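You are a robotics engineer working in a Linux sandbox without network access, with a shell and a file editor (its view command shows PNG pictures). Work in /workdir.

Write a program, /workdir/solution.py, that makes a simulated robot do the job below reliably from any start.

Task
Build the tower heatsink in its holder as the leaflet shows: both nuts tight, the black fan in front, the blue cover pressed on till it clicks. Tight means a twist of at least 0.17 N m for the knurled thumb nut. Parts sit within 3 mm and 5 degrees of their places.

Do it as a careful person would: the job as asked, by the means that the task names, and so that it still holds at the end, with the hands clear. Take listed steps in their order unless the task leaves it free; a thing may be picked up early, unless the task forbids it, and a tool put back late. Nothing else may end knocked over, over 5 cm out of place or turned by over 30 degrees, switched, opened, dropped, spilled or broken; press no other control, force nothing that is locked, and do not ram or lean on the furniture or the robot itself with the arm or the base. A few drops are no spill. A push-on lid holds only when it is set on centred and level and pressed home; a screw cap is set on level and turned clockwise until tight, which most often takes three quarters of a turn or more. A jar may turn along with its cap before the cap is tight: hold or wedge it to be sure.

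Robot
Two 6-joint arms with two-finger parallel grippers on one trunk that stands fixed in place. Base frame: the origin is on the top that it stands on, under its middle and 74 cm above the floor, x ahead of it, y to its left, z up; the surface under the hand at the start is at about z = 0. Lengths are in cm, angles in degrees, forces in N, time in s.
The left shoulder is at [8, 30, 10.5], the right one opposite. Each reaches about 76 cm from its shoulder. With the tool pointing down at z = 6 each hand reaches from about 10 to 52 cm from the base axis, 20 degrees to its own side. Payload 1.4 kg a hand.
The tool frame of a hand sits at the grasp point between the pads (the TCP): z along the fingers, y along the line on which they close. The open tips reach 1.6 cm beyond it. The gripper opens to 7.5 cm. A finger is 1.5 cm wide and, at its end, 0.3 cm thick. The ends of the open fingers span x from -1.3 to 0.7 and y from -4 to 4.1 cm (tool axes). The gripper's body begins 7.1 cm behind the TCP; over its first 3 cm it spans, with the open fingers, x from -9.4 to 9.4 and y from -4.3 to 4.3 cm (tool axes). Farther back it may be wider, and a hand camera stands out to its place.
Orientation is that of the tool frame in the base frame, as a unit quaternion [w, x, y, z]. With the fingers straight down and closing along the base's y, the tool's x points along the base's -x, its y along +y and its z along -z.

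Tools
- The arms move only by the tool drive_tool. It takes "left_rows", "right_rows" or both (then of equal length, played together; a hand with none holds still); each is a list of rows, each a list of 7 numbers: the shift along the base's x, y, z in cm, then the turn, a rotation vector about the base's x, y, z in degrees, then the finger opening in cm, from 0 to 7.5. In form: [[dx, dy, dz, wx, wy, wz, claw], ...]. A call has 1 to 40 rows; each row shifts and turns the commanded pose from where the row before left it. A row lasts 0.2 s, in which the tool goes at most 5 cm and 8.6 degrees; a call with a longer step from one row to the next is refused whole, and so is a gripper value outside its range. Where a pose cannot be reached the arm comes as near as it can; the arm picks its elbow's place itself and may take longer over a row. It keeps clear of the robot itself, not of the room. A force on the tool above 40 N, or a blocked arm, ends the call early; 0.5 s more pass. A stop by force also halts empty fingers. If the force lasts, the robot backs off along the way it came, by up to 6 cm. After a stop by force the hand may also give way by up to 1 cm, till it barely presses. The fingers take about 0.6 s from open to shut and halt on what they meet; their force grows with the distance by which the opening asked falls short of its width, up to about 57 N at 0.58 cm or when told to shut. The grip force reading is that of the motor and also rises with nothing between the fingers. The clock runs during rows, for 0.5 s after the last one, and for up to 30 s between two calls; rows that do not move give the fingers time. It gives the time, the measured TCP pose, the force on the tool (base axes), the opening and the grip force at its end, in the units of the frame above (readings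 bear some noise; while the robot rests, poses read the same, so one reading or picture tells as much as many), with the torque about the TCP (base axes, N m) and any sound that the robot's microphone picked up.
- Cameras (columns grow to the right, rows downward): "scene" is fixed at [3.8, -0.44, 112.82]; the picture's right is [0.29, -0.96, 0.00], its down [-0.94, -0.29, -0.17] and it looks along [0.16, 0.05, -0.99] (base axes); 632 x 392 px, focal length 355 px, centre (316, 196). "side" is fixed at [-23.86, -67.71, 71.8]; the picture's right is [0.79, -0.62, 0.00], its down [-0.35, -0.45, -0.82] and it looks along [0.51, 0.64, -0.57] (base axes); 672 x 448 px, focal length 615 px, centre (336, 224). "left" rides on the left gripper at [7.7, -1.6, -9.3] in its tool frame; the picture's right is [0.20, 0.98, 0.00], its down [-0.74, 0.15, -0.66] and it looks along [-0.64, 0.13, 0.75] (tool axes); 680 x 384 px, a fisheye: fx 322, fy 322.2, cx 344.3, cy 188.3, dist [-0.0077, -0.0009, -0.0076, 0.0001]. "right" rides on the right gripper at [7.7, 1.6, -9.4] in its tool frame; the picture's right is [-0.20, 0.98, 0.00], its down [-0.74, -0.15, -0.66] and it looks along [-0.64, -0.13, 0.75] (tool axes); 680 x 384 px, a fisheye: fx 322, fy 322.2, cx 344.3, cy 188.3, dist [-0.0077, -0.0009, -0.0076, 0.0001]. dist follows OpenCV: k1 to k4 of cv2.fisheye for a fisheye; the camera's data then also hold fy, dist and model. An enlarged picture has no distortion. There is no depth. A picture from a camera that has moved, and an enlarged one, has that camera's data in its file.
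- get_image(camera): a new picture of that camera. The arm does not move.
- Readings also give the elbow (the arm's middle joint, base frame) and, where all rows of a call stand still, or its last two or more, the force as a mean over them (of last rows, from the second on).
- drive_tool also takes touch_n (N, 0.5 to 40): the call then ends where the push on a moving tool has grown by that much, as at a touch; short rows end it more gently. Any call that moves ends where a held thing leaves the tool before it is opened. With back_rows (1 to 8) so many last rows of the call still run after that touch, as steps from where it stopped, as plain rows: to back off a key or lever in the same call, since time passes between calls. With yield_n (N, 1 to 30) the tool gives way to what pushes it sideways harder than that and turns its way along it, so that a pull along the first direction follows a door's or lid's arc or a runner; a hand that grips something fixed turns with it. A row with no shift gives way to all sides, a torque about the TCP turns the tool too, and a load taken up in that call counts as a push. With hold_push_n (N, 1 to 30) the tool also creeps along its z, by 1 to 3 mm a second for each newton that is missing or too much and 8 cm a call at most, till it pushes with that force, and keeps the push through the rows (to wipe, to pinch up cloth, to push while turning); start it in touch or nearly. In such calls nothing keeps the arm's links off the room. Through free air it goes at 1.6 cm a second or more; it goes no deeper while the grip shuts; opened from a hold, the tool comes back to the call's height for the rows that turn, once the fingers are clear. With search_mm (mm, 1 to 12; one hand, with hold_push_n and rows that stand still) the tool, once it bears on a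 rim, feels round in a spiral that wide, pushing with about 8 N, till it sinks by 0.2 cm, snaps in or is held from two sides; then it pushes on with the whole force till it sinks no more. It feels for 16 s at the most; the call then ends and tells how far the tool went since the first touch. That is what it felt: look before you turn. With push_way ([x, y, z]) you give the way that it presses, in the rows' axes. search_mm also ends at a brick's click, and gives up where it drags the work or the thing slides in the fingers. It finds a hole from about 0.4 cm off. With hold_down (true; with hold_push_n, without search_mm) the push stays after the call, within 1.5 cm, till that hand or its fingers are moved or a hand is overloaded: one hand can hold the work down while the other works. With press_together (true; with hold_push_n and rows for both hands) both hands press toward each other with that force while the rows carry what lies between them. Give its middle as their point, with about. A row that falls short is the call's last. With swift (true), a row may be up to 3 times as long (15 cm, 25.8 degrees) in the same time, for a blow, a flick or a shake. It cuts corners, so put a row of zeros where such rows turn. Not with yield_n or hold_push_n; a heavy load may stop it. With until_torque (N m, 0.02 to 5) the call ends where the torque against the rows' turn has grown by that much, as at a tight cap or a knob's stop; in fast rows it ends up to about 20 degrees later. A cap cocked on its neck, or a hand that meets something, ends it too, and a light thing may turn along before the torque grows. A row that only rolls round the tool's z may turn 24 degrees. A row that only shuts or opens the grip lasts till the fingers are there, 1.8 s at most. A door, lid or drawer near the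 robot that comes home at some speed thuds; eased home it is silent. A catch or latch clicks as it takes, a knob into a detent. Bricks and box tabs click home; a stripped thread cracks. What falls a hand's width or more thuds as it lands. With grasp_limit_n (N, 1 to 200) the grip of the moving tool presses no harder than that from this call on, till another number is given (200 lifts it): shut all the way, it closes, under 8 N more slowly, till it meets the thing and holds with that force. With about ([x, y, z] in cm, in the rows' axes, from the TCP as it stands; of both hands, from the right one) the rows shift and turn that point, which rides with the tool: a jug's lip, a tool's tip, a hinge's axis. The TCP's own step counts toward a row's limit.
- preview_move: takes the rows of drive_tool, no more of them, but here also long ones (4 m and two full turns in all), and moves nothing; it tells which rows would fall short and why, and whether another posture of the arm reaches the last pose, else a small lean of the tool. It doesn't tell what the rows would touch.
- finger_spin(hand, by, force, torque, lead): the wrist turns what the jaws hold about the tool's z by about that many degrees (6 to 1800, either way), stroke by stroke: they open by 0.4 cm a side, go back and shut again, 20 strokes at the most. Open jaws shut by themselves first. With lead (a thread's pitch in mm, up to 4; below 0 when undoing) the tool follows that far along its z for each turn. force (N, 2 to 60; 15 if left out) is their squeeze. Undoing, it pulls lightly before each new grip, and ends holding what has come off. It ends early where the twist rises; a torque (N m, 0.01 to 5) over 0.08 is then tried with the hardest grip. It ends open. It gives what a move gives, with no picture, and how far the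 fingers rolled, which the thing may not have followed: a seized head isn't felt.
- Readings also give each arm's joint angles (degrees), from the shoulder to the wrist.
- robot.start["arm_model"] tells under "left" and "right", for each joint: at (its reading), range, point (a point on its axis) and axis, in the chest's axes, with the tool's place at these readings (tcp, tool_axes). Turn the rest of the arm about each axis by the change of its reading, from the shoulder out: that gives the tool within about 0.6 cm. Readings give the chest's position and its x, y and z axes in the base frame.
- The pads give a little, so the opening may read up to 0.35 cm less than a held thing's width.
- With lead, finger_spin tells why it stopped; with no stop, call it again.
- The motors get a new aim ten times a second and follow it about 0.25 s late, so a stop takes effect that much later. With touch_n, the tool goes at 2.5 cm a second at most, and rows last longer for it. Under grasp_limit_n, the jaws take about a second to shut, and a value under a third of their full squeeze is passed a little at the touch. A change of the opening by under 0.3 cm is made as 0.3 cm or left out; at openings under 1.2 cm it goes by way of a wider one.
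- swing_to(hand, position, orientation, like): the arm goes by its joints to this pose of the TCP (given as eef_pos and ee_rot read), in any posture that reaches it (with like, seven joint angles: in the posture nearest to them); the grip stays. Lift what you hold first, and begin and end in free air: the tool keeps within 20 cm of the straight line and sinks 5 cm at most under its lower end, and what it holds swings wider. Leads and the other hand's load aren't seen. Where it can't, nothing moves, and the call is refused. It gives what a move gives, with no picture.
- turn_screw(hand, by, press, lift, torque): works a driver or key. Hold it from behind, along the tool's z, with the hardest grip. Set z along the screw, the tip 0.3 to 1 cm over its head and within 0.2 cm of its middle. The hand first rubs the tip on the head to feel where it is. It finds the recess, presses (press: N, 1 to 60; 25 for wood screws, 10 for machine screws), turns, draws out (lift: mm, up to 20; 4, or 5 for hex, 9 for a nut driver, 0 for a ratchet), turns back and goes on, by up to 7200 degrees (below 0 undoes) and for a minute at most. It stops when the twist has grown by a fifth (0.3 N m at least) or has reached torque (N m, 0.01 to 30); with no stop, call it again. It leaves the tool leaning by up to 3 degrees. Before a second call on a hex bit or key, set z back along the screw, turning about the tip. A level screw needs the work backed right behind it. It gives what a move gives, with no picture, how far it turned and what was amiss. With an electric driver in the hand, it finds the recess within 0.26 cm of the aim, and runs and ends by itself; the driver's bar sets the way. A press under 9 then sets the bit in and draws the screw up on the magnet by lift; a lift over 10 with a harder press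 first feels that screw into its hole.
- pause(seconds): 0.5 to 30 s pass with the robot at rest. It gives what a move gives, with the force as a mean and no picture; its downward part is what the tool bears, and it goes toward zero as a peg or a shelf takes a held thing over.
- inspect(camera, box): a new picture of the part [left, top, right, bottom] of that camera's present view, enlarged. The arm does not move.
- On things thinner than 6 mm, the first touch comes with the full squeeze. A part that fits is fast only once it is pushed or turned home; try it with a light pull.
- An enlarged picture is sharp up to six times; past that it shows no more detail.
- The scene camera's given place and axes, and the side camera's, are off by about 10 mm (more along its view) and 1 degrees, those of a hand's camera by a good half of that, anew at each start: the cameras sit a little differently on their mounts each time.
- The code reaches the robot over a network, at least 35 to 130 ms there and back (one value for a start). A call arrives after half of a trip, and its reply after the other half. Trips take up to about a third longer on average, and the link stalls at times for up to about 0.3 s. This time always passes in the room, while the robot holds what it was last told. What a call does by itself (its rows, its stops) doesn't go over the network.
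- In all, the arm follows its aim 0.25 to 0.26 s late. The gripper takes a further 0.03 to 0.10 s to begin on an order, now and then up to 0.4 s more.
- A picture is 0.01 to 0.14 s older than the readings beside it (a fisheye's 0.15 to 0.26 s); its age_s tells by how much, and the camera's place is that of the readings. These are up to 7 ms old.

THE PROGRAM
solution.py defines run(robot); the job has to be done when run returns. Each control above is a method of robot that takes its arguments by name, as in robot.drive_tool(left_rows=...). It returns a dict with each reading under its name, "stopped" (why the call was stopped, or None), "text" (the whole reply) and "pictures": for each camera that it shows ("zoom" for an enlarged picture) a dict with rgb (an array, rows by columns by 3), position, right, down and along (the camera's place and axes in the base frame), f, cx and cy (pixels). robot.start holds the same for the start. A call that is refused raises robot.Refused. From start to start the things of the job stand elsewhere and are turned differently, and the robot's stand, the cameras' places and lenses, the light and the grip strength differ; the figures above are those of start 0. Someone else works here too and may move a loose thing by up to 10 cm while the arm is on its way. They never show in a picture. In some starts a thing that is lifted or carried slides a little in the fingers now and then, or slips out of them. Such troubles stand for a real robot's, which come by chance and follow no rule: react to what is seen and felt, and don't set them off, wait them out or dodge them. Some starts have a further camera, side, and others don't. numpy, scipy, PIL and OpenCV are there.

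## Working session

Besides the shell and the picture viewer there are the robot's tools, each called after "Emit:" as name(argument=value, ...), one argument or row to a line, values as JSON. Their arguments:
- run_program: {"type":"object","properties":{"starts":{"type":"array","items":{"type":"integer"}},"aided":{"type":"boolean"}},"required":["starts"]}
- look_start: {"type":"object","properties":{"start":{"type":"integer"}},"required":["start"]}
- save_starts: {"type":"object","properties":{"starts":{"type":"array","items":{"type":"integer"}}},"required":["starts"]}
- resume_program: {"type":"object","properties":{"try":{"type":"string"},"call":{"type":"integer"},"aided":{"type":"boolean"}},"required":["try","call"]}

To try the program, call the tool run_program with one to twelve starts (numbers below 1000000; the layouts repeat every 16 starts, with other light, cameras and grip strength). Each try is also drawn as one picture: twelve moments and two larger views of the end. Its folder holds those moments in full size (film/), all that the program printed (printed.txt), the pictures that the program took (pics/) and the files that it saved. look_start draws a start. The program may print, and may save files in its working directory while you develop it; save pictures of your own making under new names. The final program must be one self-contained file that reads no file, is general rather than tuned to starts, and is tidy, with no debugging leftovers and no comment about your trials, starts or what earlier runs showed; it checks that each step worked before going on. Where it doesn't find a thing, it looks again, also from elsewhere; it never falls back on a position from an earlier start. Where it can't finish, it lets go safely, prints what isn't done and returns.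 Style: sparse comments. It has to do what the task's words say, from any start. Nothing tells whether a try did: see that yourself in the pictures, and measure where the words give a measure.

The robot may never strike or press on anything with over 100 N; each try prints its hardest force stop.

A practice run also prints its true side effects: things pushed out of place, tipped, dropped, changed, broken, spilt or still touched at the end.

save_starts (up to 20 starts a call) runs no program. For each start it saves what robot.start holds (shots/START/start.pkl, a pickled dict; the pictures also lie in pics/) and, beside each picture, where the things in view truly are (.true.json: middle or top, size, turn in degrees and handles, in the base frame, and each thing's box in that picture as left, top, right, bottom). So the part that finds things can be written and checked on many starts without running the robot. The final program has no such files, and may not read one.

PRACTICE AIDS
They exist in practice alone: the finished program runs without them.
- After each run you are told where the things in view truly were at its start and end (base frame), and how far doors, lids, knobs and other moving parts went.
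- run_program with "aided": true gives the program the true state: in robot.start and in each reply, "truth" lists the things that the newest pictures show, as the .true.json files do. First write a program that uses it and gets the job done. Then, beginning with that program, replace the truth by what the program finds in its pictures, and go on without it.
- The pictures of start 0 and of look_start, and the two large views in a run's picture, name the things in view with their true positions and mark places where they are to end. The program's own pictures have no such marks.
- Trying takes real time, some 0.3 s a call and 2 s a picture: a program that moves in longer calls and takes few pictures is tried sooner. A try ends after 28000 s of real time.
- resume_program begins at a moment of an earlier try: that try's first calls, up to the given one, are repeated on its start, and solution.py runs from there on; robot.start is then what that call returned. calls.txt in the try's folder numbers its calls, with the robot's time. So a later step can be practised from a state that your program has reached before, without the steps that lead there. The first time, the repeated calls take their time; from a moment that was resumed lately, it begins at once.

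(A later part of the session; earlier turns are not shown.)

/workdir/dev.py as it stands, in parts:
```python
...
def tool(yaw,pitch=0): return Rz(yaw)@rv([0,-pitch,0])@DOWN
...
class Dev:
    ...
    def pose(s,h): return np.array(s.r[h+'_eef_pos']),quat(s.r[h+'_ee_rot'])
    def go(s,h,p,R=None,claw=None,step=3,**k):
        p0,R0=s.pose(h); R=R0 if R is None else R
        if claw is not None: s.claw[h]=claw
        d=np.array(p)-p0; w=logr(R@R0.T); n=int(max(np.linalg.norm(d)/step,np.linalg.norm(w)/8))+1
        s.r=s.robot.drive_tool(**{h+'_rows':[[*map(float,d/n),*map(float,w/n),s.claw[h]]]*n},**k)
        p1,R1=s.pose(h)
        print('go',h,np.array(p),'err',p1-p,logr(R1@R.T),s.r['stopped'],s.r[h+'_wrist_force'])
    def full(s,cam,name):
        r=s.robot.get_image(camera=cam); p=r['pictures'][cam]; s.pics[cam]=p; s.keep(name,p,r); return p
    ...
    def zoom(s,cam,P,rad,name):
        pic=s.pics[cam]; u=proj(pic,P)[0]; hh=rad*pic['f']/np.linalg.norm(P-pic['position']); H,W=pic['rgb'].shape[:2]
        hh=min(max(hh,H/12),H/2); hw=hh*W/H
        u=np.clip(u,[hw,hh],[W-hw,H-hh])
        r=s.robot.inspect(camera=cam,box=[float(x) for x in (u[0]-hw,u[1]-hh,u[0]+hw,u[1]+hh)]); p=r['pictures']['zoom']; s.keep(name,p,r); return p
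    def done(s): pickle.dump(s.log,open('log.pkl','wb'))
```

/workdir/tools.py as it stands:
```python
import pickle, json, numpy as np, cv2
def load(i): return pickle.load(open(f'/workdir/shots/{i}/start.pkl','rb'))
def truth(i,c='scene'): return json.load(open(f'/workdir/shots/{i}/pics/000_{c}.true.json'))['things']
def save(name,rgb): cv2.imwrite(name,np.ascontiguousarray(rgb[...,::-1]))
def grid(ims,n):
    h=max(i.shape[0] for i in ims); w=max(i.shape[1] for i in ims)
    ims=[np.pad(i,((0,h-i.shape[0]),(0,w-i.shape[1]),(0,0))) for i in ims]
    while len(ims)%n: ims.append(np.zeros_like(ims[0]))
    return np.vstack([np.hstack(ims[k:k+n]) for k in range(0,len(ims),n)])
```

Emit:
run_program(
  starts=[2],
  aided=true,
)

```text
start 2: the program ran to its end; ended at 112 s after 113 calls; force stops 0; side effects: none; picture: runs/004_start2/film.png
truly, at the start (base frame, cm): copper base block middle [25.8, 27.1, 1.6], turned 16.0 degrees; looped heat pipe middle [35.6, 23.5, 7.0], turned -90.0 degrees; looped heat pipe middle [39.4, 23.5, 7.0], turned -90.0 degrees; looped heat pipe middle [43.4, 23.5, 7.0], turned -90.0 degrees; clamp bar middle [49.4, 33.8, 0.9], turned 85.0 degrees; fin pack middle [17.7, -40.2, 1.0], turned -158.0 degrees; fin pack middle [9.2, 0.9, 1.0], turned 80.0 degrees; fin pack middle [41.0, -26.6, 1.0], turned 94.0 degrees; fin pack middle [9.8, -15.2, 1.0], turned 89.0 degrees; slide-on fan middle [30.0, -25.1, 4.2], turned 26.0 degrees; slide-on fan middle [33.2, -35.7, 4.2], turned -74.0 degrees; knurled thumb nut middle [15.4, 9.2, 0.7], turned -71.0 degrees; knurled thumb nut middle [19.0, -0.8, 0.7], turned -61.0 degrees; top cover middle [38.4, 8.2, 0.7], turned -92.0 degrees; carton middle [43.0, 48.5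, 4.5], turned 0.0 degrees; carton middle [43.0, -54.5, 4.5], turned 0.0 degrees
truly, at the end (base frame, cm): copper base block middle [25.8, 27.1, 1.6], turned 16.0 degrees; looped heat pipe middle [35.6, 23.5, 7.0], turned -90.0 degrees; looped heat pipe middle [39.4, 23.5, 7.0], turned -90.0 degrees; looped heat pipe middle [43.4, 23.5, 7.0], turned -90.0 degrees; clamp bar middle [49.4, 33.8, 0.9], turned 85.0 degrees; fin pack middle [17.7, -40.2, 1.0], turned -158.0 degrees; fin pack middle [9.2, 0.9, 1.0], turned 80.0 degrees; fin pack middle [41.0, -26.6, 1.0], turned 94.0 degrees; fin pack middle [9.8, -15.2, 1.0], turned 89.0 degrees; slide-on fan middle [30.0, -25.1, 4.2], turned 26.0 degrees; slide-on fan middle [33.2, -35.7, 4.2], turned -74.0 degrees; knurled thumb nut middle [15.4, 9.2, 0.7], turned -71.0 degrees; knurled thumb nut middle [19.0, -0.8, 0.7], turned -61.0 degrees; top cover middle [38.4, 8.2, 0.7], turned -92.0 degrees; tower heatsink leaflet middle [58.1, 1.1, 13.3], turned -91.0 degrees; carton middle [43.0, -54.5, 4.5], turned 0.0 degrees
  ] err [-0.01  0.01  0.  ] [0. 0. 0.] None [1.1, -0.8, 0.7]
go right [ 32.79 -23.8   13.46] err [ 0.17 -6.75  0.18] [ -6.87 -11.75 -64.82] None [0.8, 0.1, 0.5]
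go right [ 32.79 -23.8   13.46] err [ 0.08 -6.31  0.  ] [ -6.14 -11.26 -61.16] None [-1.8, -0.6, -0.2]
go right [ 30.  -25.1  14. ] err [ 0.01  0.05 -0.02] [-0.37 -0.44 -0.02] None [0.7, -0.8, 0.2]
go right [ 30.  -25.1  14. ] err [ 0.04 -0.01 -0.12] [-0.21 -0.14  0.82] None [2.3, 0.3, 0.2]
go right [ 30.04 -25.11  13.88] err [-0.02  0.    0.  ] [0. 0. 0.] None [2.4, -0.4, 0.7]
go right [31.31 -6.   13.  ] err [-0.54 -4.75  0.05] [ -1.94  -4.2  -15.64] None [-2.7, -1.6, -1.5]
go right [31.31 -6.    9.26] err [ 0.01 -0.05 -0.14] [ 0.   -0.18  0.  ] None [-2.5, -2.0, -1.1]
go right [27.69 -6.    9.26] err [-0.08  0.07 -0.01] [0.04 0.99 0.58] None [1.3, 1.5, 0.2]
go right [29.5  -4.19  9.26] err [0.01 0.07 0.07] [ 1.02 -0.4  -0.52] None [-0.5, -1.7, -1.0]
go right [29.5  -7.81  9.26] err [0.11 0.1  0.1 ] [-0.86  0.13  0.26] None [1.4, 1.8, 1.1]
go right [29.5 -6.   9.5] err [0.01 0.   0.04] [ 0.41 -0.08  0.65] None [-2.4, -2.0, -0.8]
go right [29.5 -6.  14. ] err [ 0.05 -0.1  -0.32] [-0.33  0.24 -0.14] None [-0.2, -0.1, 0.2]
go right [ 30 -30  14] err [-0.14 -0.09  0.02] [-0.3   0.13 -0.49] None [-0.1, 0.2, 0.0]
go left [26 29 14] err [ 0.14  0.04 -0.15] [-0.   -0.23 -0.34] None [1.8, 0.6, 1.1]
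go left [27.95 27.68  7.61] err [-0.75 -0.32  1.28] [-1.85  0.54 -0.57] None [-0.3, 5.1, 22.2]
go left [24.71 26.81  7.9 ] err [ 0.72  0.21 -1.22] [ 0.9  -0.32  1.59] None [1.1, 0.8, 1.4]
go left [26.09 26.01  7.9 ] err [-0.05  0.14  0.07] [-0.56 -0.2   0.41] None [-0.4, 0.2, -1.6]
go left [25.22 29.25  7.61] err [ 0.08 -0.02  0.05] [ 0.83 -0.37  0.1 ] None [1.6, -0.8, 0.9]
go left [25.3  29.23 13.  ] err [-0.12  0.03 -0.03] [ 0.02 -0.01 -0.09] None [-0.8, -0.3, -1.0]
go left [16.25  8.35 13.  ] err [ 1.1   2.47 -0.18] [-4.56 -2.9  -3.77] None [-1.2, 0.7, -1.0]
go left [16.25  8.35  3.99] err [-0.15  0.04  0.37] [ 0.17  0.02 -0.18] None [-0.3, 0.3, 0.6]
go left [14.55 10.05  3.99] err [ 0.07 -0.16 -0.32] [-0.23  0.78 -0.09] None [0.4, -0.7, 0.4]
go left [14.62  9.89 13.  ] err [-0.23 -0.12 -0.18] [-0.3  -0.14 -0.06] None [-0.2, 0.4, -1.4]
go left [38.4  8.2 13. ] err [-0.72  0.3   0.13] [-0.22 -1.25 -0.13] None [-2.7, 2.2, 0.3]
go left [38.4  8.2  6.5] err [-0.17  0.   -0.07] [ 0.22 -0.06 -0.02] None [-1.2, 0.6, -0.3]
go left [36.02  9.57  5.76] err [ 0.   -0.06 -0.25] [-0.31  0.65 -0.5 ] None [0.9, -1.1, 0.0]
```

```bash
cd /workdir; cat >> tools.py <<'E'
def im(run,n): return cv2.imread(f'/workdir/runs/{run}/{n}.png')[...,::-1]
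def show(run,names,n=2,out='v/g0.png',s=1):
    g=grid([im(run,k) for k in names],n)
    if s!=1: g=cv2.resize(g,None,fx=s,fy=s,interpolation=cv2.INTER_AREA)
    save(out,g)
E
python3 -c "
from tools import *
r='004_start2'
show(r,['pack0','pack1','pack2','pack3','base0','base1','base2','base3'])
show(r,['white0','white1','white2','white3','white4','black0','black1','black2'],out='v/g1.png')
show(r,['holder0','holder1','holder2','holder3','nut0','nut1','cover0','cover1'],out='v/g2.png')
"
```

```text
(no output)
```

View /workdir/v/g0.png

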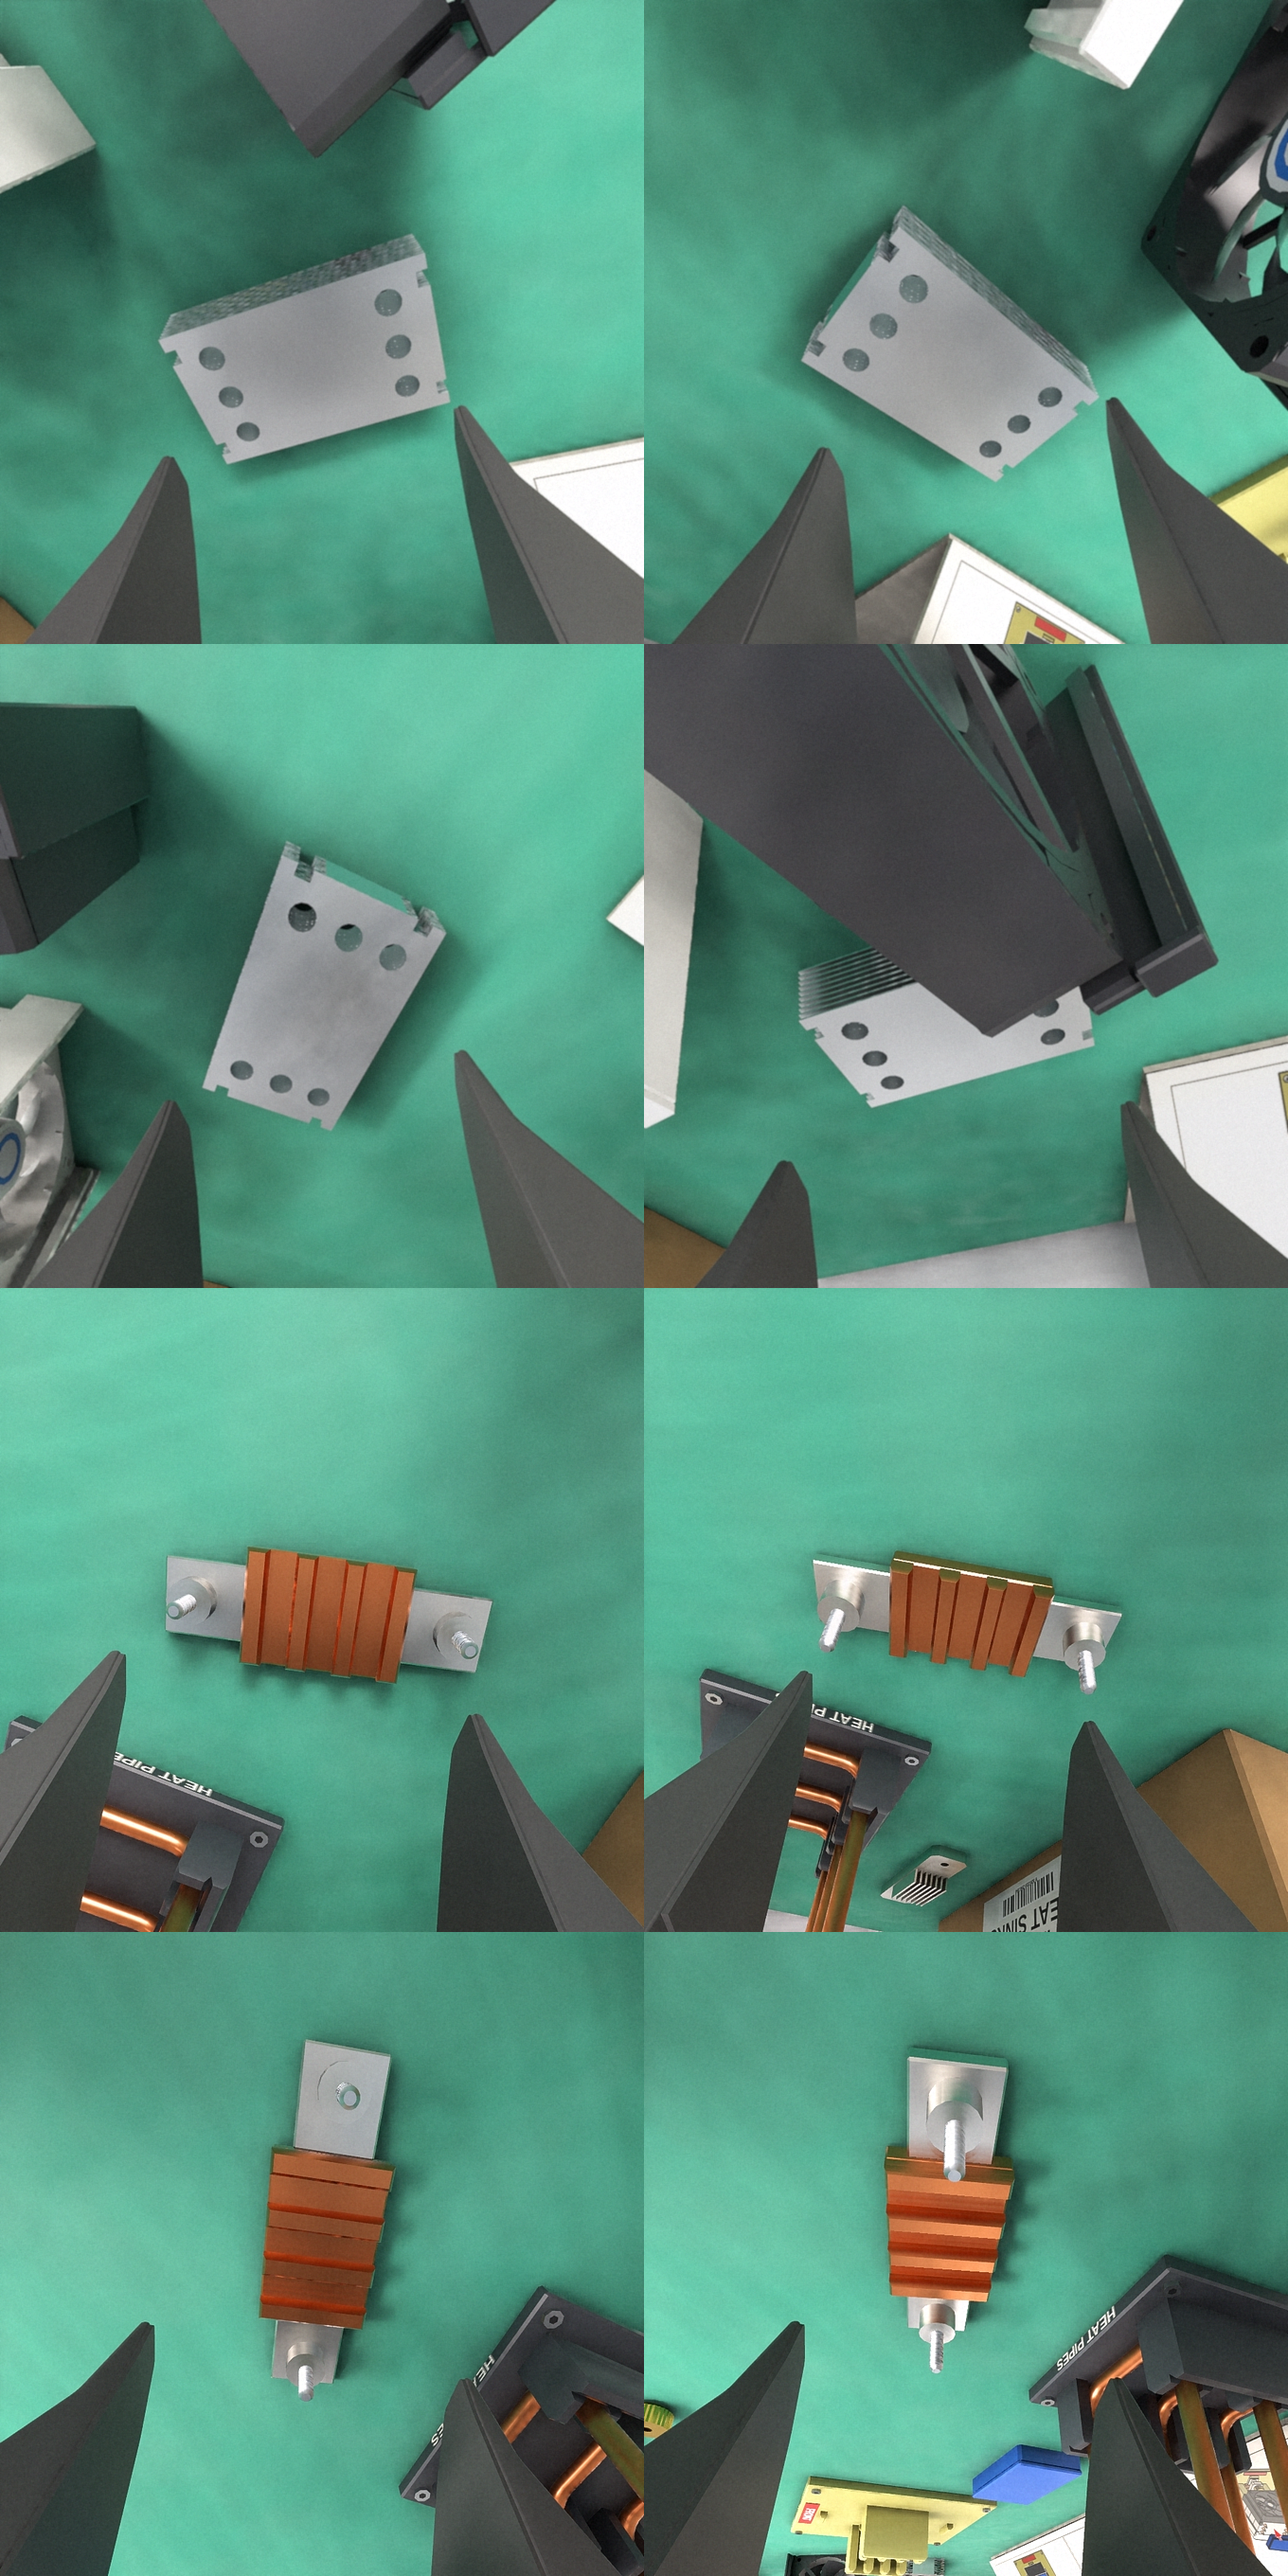

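View /workdir/v/g1.png

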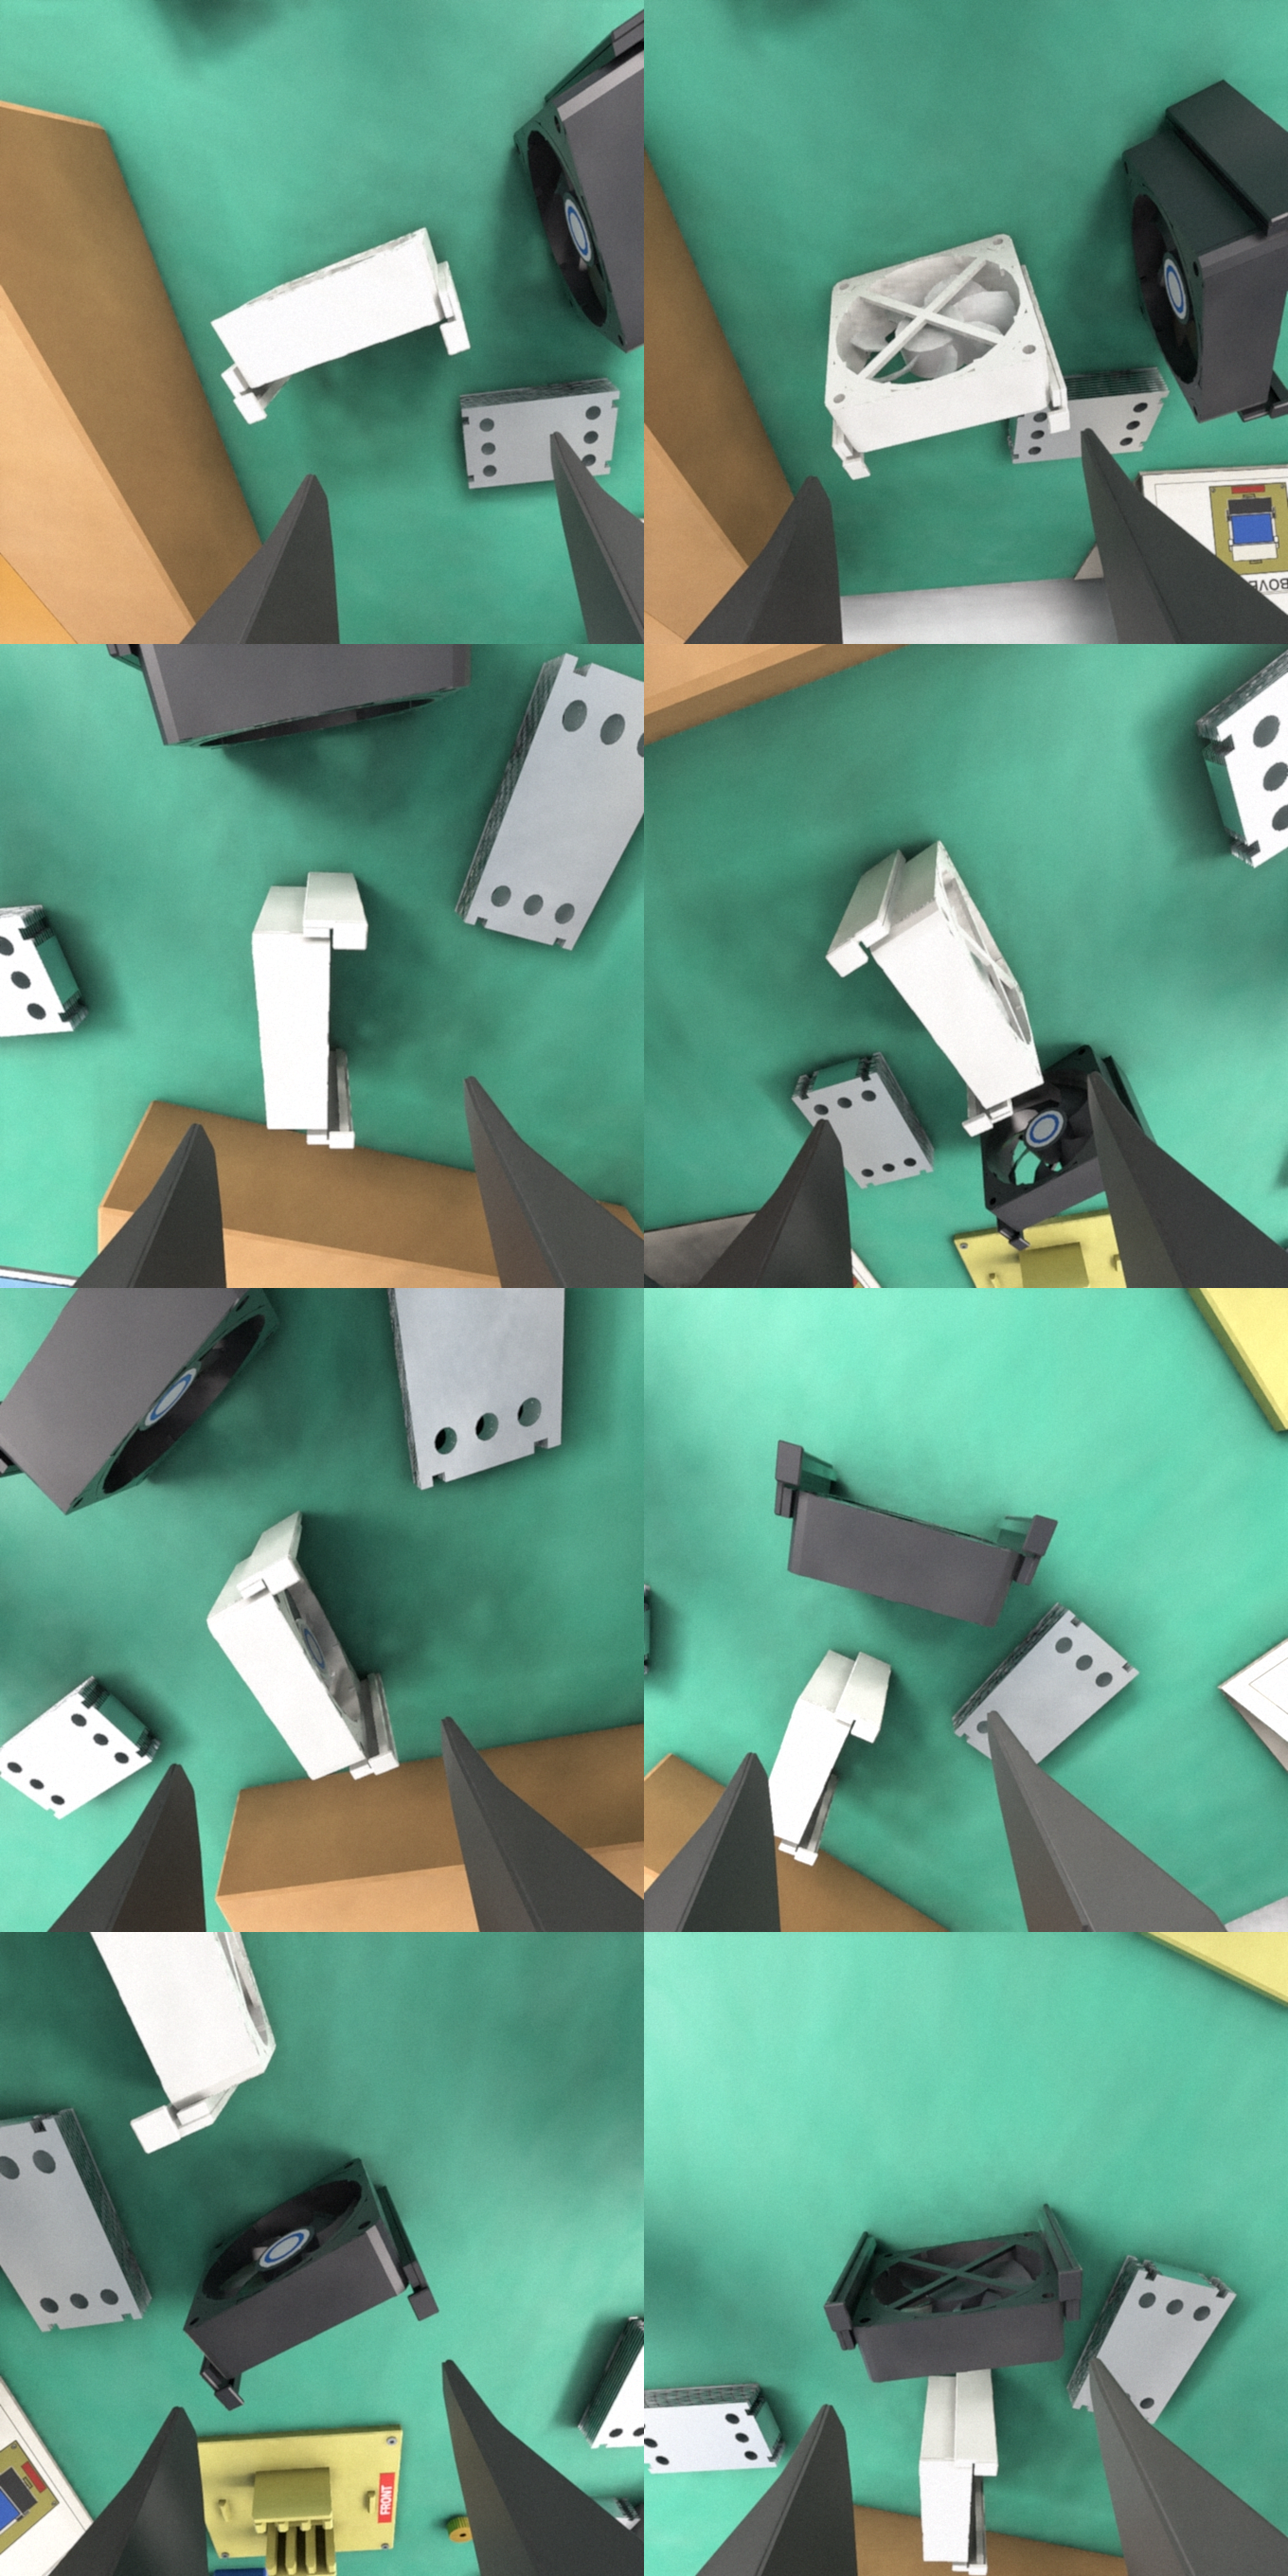

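View /workdir/v/g2.png

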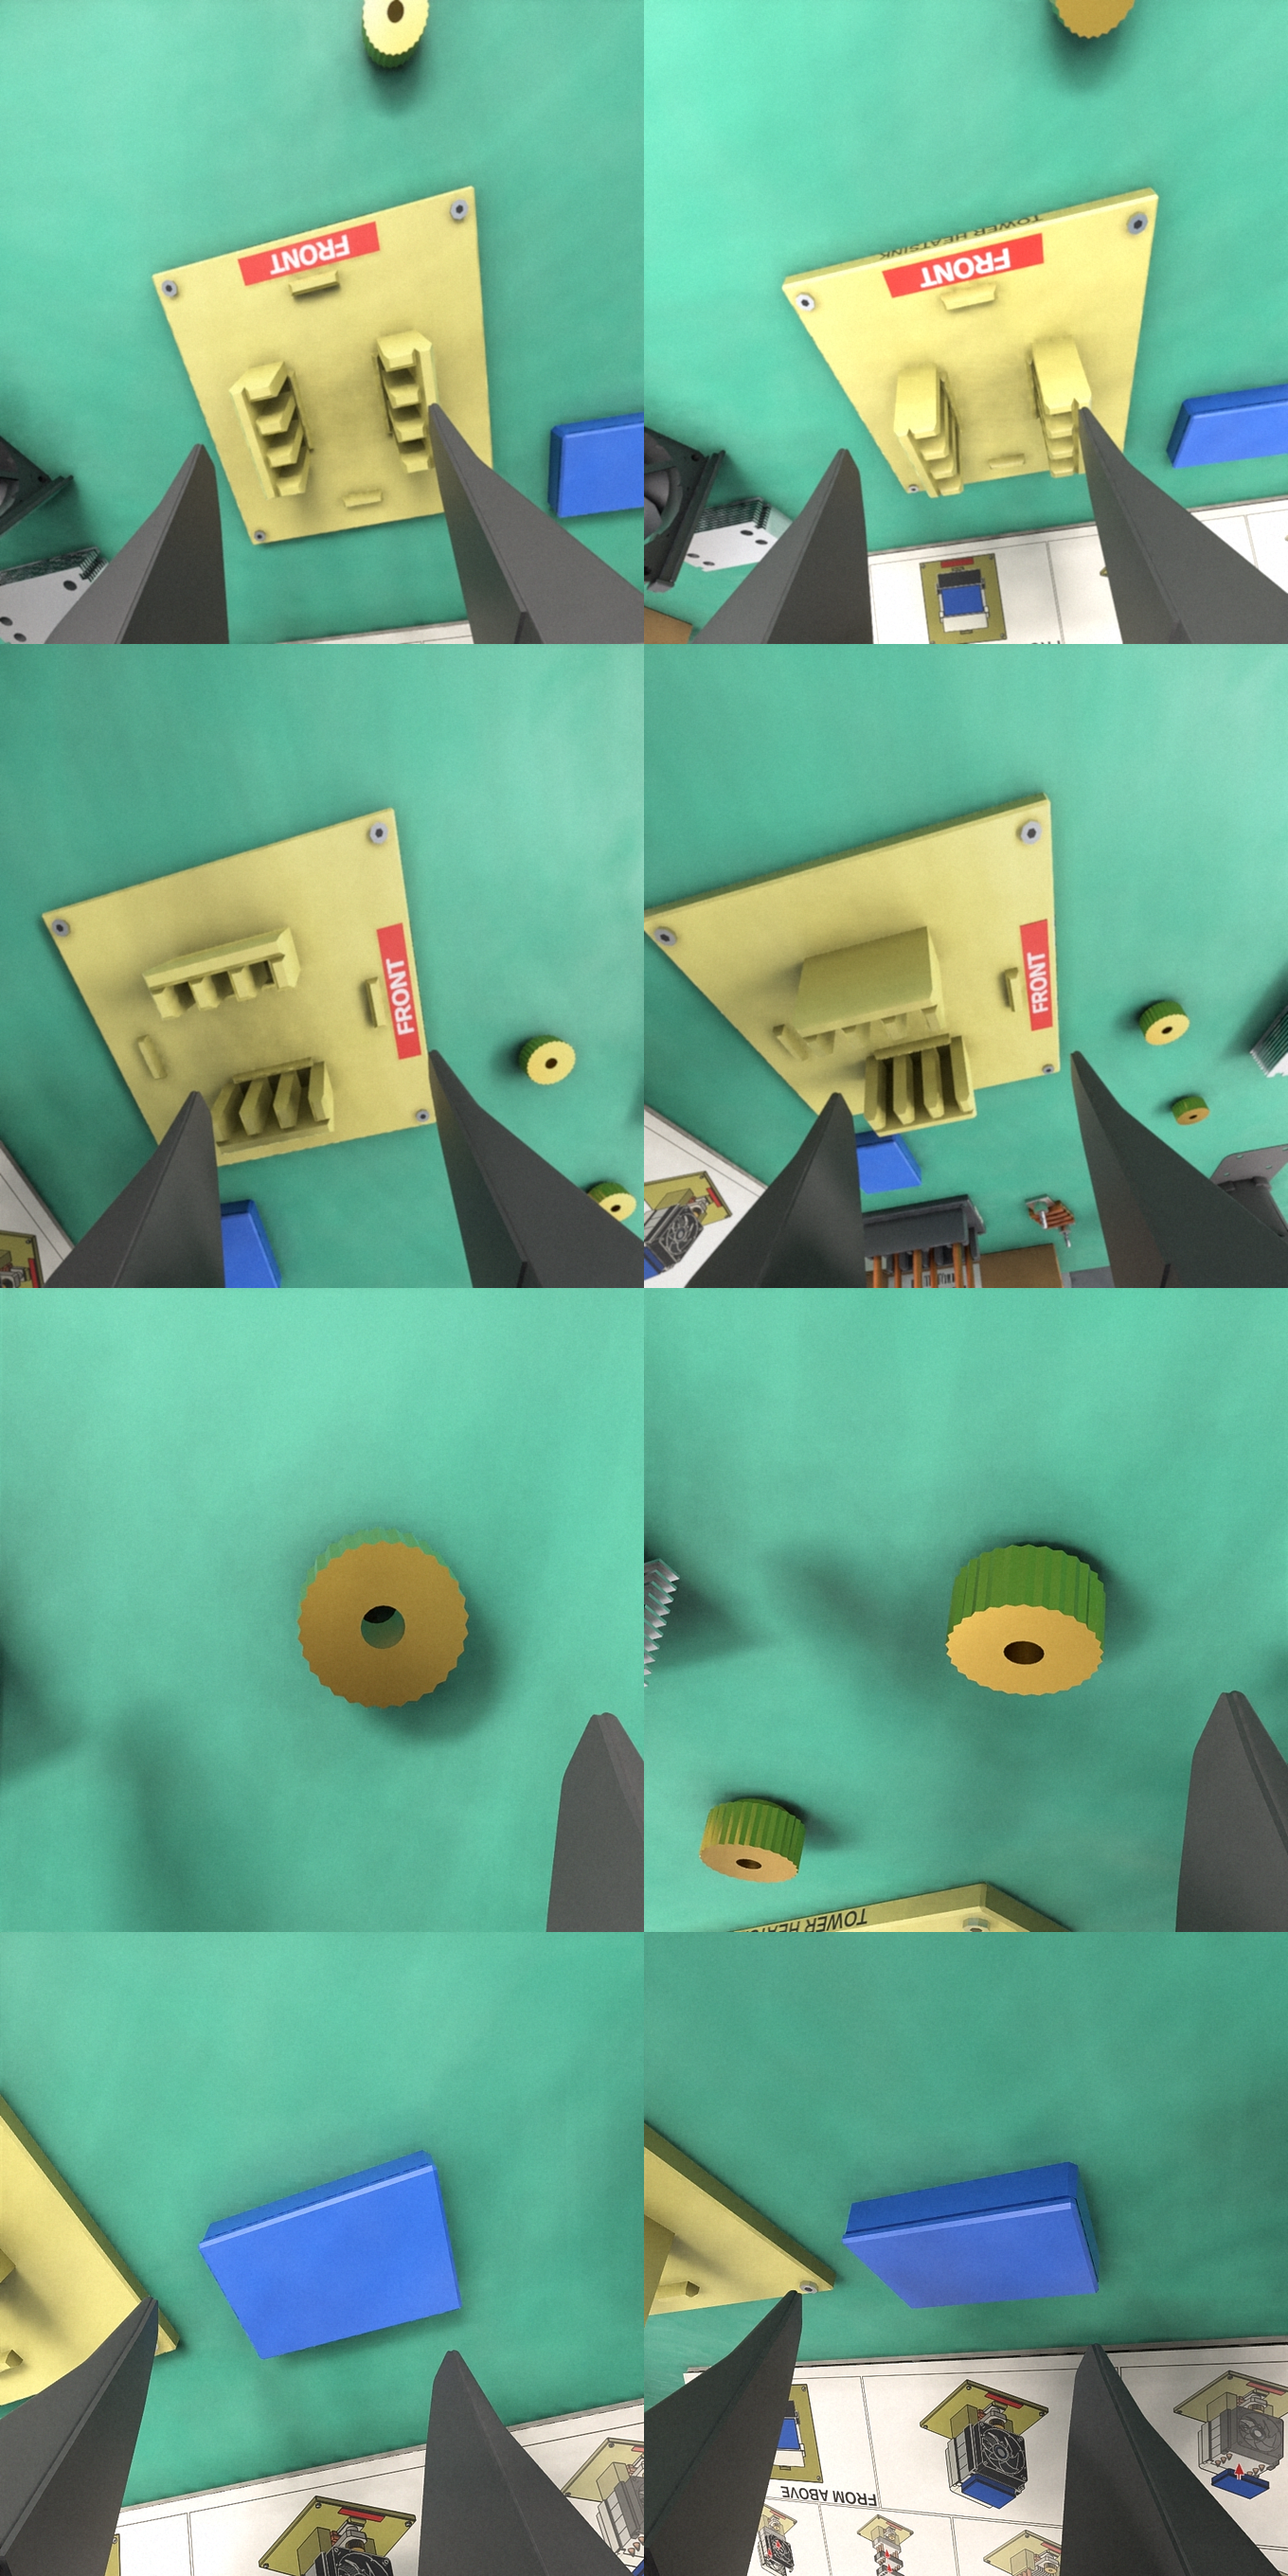

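```bash
cd /workdir; cat > t1.py <<'E'
def run(robot):
    D=Dev(robot)
    try:
        D.go('right',[30,-20,15],tool(0,5));D.go('right',[22,-12,12],tool(0,0))
        D.go('left',[22,29,15])
        R=tool(-90,48); D.go('left',[22,22,14],R); D.go('left',[22,14,14],R)
        for yaw in (0,45,90,135):
            for claw in (7.5,2.4):
                D.go('right',[22,-12,12],tool(yaw,0),claw);D.go('right',[22,-12,12],tool(yaw,0),claw); robot.pause(seconds=1)
                n=f'{yaw}_{int(claw)}'
                D.full('left','lf'+n); p=D.zoom('left',np.array([22,-12,18.]),7,'l'+n)
                D.zoom('side',np.array([22,-12,18.]),12,'s'+n)
                D.zoom('scene',np.array([22,-12,18.]),12,'t'+n)
                D.full('right','rf'+n)
        print({k:v for k,v in p.items() if k!='rgb'})
    finally: D.done()
E
cat kin.py dev.py t1.py > solution.py
```

```text
(no output)
```

Emit:
run_program(
  starts=[2],
  aided=true,
)

```text
start 2: the program ran to its end; ended at 46 s after 69 calls; force stops 0; side effects: none; picture: runs/005_start2/film.png
truly, at the start (base frame, cm): copper base block middle [25.8, 27.1, 1.6], turned 16.0 degrees; looped heat pipe middle [35.6, 23.5, 7.0], turned -90.0 degrees; looped heat pipe middle [39.4, 23.5, 7.0], turned -90.0 degrees; looped heat pipe middle [43.4, 23.5, 7.0], turned -90.0 degrees; clamp bar middle [49.4, 33.8, 0.9], turned 85.0 degrees; fin pack middle [17.7, -40.2, 1.0], turned -158.0 degrees; fin pack middle [9.2, 0.9, 1.0], turned 80.0 degrees; fin pack middle [41.0, -26.6, 1.0], turned 94.0 degrees; fin pack middle [9.8, -15.2, 1.0], turned 89.0 degrees; slide-on fan middle [30.0, -25.1, 4.2], turned 26.0 degrees; slide-on fan middle [33.2, -35.7, 4.2], turned -74.0 degrees;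 knurled thumb nut middle [15.4, 9.2, 0.7], turned -71.0 degrees; knurled thumb nut middle [19.0, -0.8, 0.7], turned -61.0 degrees; top cover middle [38.4, 8.2, 0.7], turned -92.0 degrees; carton middle [43.0, 48.5, 4.5], turned 0.0 degrees; carton middle [43.0, -54.5, 4.5], turned 0.0 degrees
truly, at the end (base frame, cm): copper base block middle [25.8, 27.1, 1.6], turned 16.0 degrees; looped heat pipe middle [35.6, 23.5, 7.0], turned -90.0 degrees; looped heat pipe middle [39.4, 23.5, 7.0], turned -90.0 degrees; looped heat pipe middle [43.4, 23.5, 7.0], turned -90.0 degrees; clamp bar middle [49.4, 33.8, 0.9], turned 85.0 degrees; fin pack middle [17.7, -40.2, 1.0], turned -158.0 degrees; fin pack middle [9.2, 0.9, 1.0], turned 80.0 degrees; fin pack middle [41.0, -26.6, 1.0], turned 94.0 degrees; fin pack middle [9.8, -15.2, 1.0], turned 89.0 degrees; slide-on fan middle [30.0, -25.1, 4.2], turned 26.0 degrees; slide-on fan middle [33.2, -35.7, 4.2], turned -74.0 degrees; knurled thumb nut middle [15.4, 9.2, 0.7], turned -71.0 degrees; knurled thumb nut middle [19.0, -0.8, 0.7], turned -61.0 degrees; top cover middle [38.4, 8.2, 0.7], turned -92.0 degrees; tower heatsink leaflet middle [58.1, 1.1, 13.3], turned -91.0 degrees; carton middle [43.0, 48.5, 4.5], turned 0.0 degrees
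go right [ 30 -20  15] err [ 0.03 -0.01 -0.26] [-0.02  0.19  0.46] None [2.2, 0.0, 0.4]
go right [ 22 -12  12] err [ 0.06 -0.21  0.45] [-0.34 -0.23 -0.11] None [0.0, 0.9, -1.0]
go left [22 29 15] err [ 0.13 -0.05 -0.03] [-0.   -0.23 -0.34] None [0.1, 0.7, 1.0]
go left [22 22 14] err [-0.07  0.33  0.07] [0.53 0.35 0.2 ] None [-0.8, 0.3, -0.9]
go left [22 14 14] err [-0.22 -0.23 -0.06] [-0.42  0.1  -0.58] None [0.8, 0.7, 0.5]
go right [ 22 -12  12] err [ 0.06 -0.01 -0.04] [-0.11 -0.23 -0.11] None [-0.1, -0.2, 0.7]
go right [ 22 -12  12] err [ 0.04  0.04 -0.12] [ 0.    0.34 -0.23] None [-0.9, 0.0, -0.2]
go right [ 22 -12  12] err [-0.17  0.1  -0.13] [0.   0.11 0.34] None [0.5, 0.0, 0.5]
go right [ 22 -12  12] err [-0.01 -0.01  0.06] [ 0.34 -0.23 -0.23] None [0.8, 0.2, -0.7]
go right [ 22 -12  12] err [ 0.03  0.   -0.05] [ 0.19 -0.17 -0.33] None [0.6, 0.9, 0.8]
go right [ 22 -12  12] err [0.04 0.08 0.1 ] [ 0.19 -0.17 -0.23] None [-1.7, -0.7, -0.4]
go right [ 22 -12  12] err [0.08 0.03 0.02] [-0.39  0.34  0.18] None [0.2, 0.2, -0.1]
go right [ 22 -12  12] err [-0.03 -0.09  0.01] [0.   0.   0.18] None [0.6, 1.0, -0.1]
go right [ 22 -12  12] err [-0.08  0.   -0.12] [-0.16  0.16 -0.4 ] None [1.5, 1.3, 0.3]
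go right [ 22 -12  12] err [-0.02 -0.07  0.  ] [ 0.24 -0.08  0.16] None [-0.7, 0.2, -1.1]
go right [ 22 -12  12] err [ 0.02  0.04 -0.02] [ 0.24 -0.08  0.32] None [-0.3, -1.2, 0.2]
go right [ 22 -12  12] err [0.04 0.07 0.07] [0.   0.   0.49] None [0.1, -1.1, -0.3]
go right [ 22 -12  12] err [-0.03  0.01  0.05] [ 0.   0.  -0.9] None [0.2, 0.5, 0.9]
go right [ 22 -12  12] err [-0.02 -0.07  0.03] [0.   0.   0.23] None [0.1, 2.1, 0.5]
go right [ 22 -12  12] err [-0.01 -0.07  0.02] [0.   0.   0.33] None [-0.1, -0.3, 0.0]
go right [ 22 -12  12] err [-0.01  0.01 -0.1 ] [-0.11  0.04  0.08] None [0.0, -0.6, 0.0]
{'position': array([20.29, 25.78, 14.1 ]), 'right': array([ 0.98,  0.13, -0.15]), 'down': array([0.15, 0.  , 0.99]), 'along': array([ 0.13, -0.99, -0.02]), 'f': 962.7, 'cx': 450.1, 'cy': 226.3, 'age_s': 0.191}
```

```bash
cd /workdir; python3 -c "
from tools import *
r='005_start2'
show(r,['l0_7','l90_7','l90_2','l45_2','s0_7','s90_2'],n=3,s=0.7)
"
```

```text
(no output)
```

View /workdir/v/g0.png

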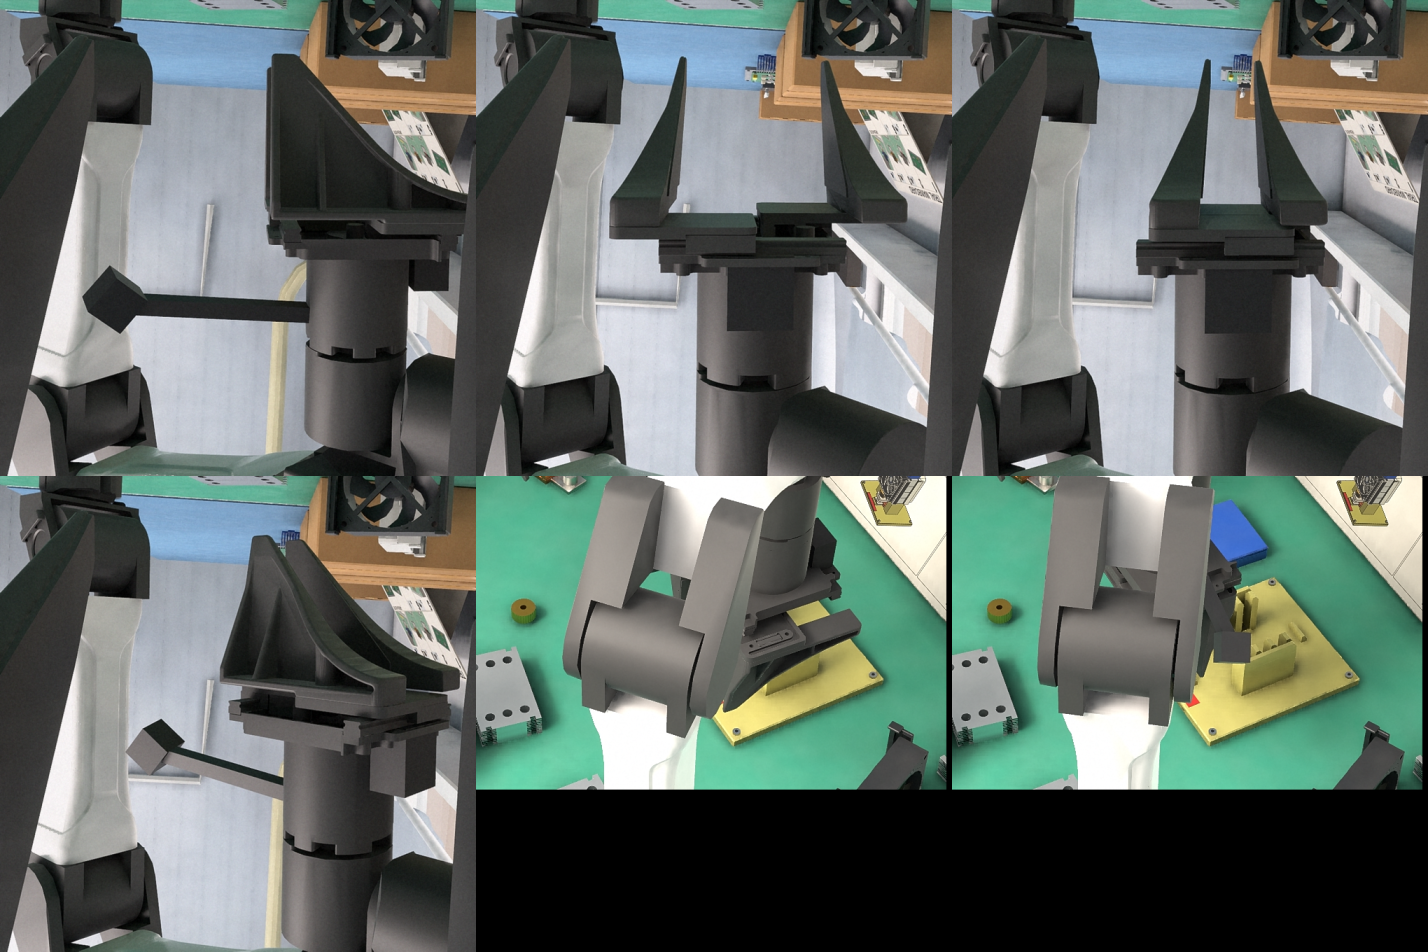

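```bash
cd /workdir
cat > t1.py <<'E'
def run(robot):
    D=Dev(robot)
    def look(h,name,P,yaw,pitch,dist,rad,safe=13,off=0):
        P=np.array(P,float); R=tool(yaw,pitch); p=P-dist*R[:,2]-off*R[:,0]
        p0,R0=D.pose(h)
        if np.linalg.norm((p0-p)[:2])>12:
            D.go(h,[*p0[:2],max(safe,p0[2])]); D.go(h,[*p[:2],max(safe,p[2])],R)
        D.go(h,p,R); D.go(h,p,R); robot.pause(seconds=0.5)
        D.full(h,name+'_full'); D.zoom(h,P,rad,name)
    try:
        T={}
        for t in robot.start['truth']: T.setdefault(t['name'],[]).append(np.array(t['centre']))
        H=np.array([35,-10,2.5])
        D.go('left',[36,36,15],tool(0,10))
        D.go('right',[30,-32,15],tool(0,10))
        for c in ('scene','side'):
            D.full(c,c)
            D.zoom(c,H,8,c+'_holder'); D.zoom(c,np.array([40.6,18.5,6]),9,c+'_rack')
            for k,v in T.items():
                if k.split()[-1] in('block','bar','pack','fan','nut','cover'):
                    for i,P in enumerate(v): D.zoom(c,P,5,f'{c}_{k.split()[-1]}{i}')
        for i,(y,pt,d,o) in enumerate([(0,-25,5,1),(0,5,4,1),(0,40,6,1),(90,-25,5,1),(90,10,4,1),(90,40,7,1),(45,15,5,1)]): look('right',f'holder{i}',H,y,pt,d,3.5,off=o)
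        D.go('right',[28,-15,14],tool(0,10));D.go('right',[25,-30,14],tool(0,10))
        D.go('left',[25,33,16],tool(0,10))
        for i,(y,pt,d) in enumerate([(-44,-25,4),(-44,20,4),(-44,45,5),(-100,10,4),(30,40,5)]): look('left',f'bar{i}',T['clamp bar'][0],y,pt,d,3.5,off=1)
        for i,(y,pt,d) in enumerate([(-75,-25,4),(-75,40,5),(0,40,5)]): look('left',f'base{i}',T['copper base block'][0],y,pt,d,3.5,off=1)
        for i,(y,pt,d) in enumerate([(0,45,12),(-45,45,12),(0,20,12)]): look('left',f'pipe{i}',[36.6,18.5,7],y,pt,d,5.5,off=1)
        look('left','nut0',T['knurled thumb nut'][1],-60,48,5,2,off=1)
    finally: D.done()
E
cat kin.py dev.py t1.py > solution.py
```

```text
(no output)
```

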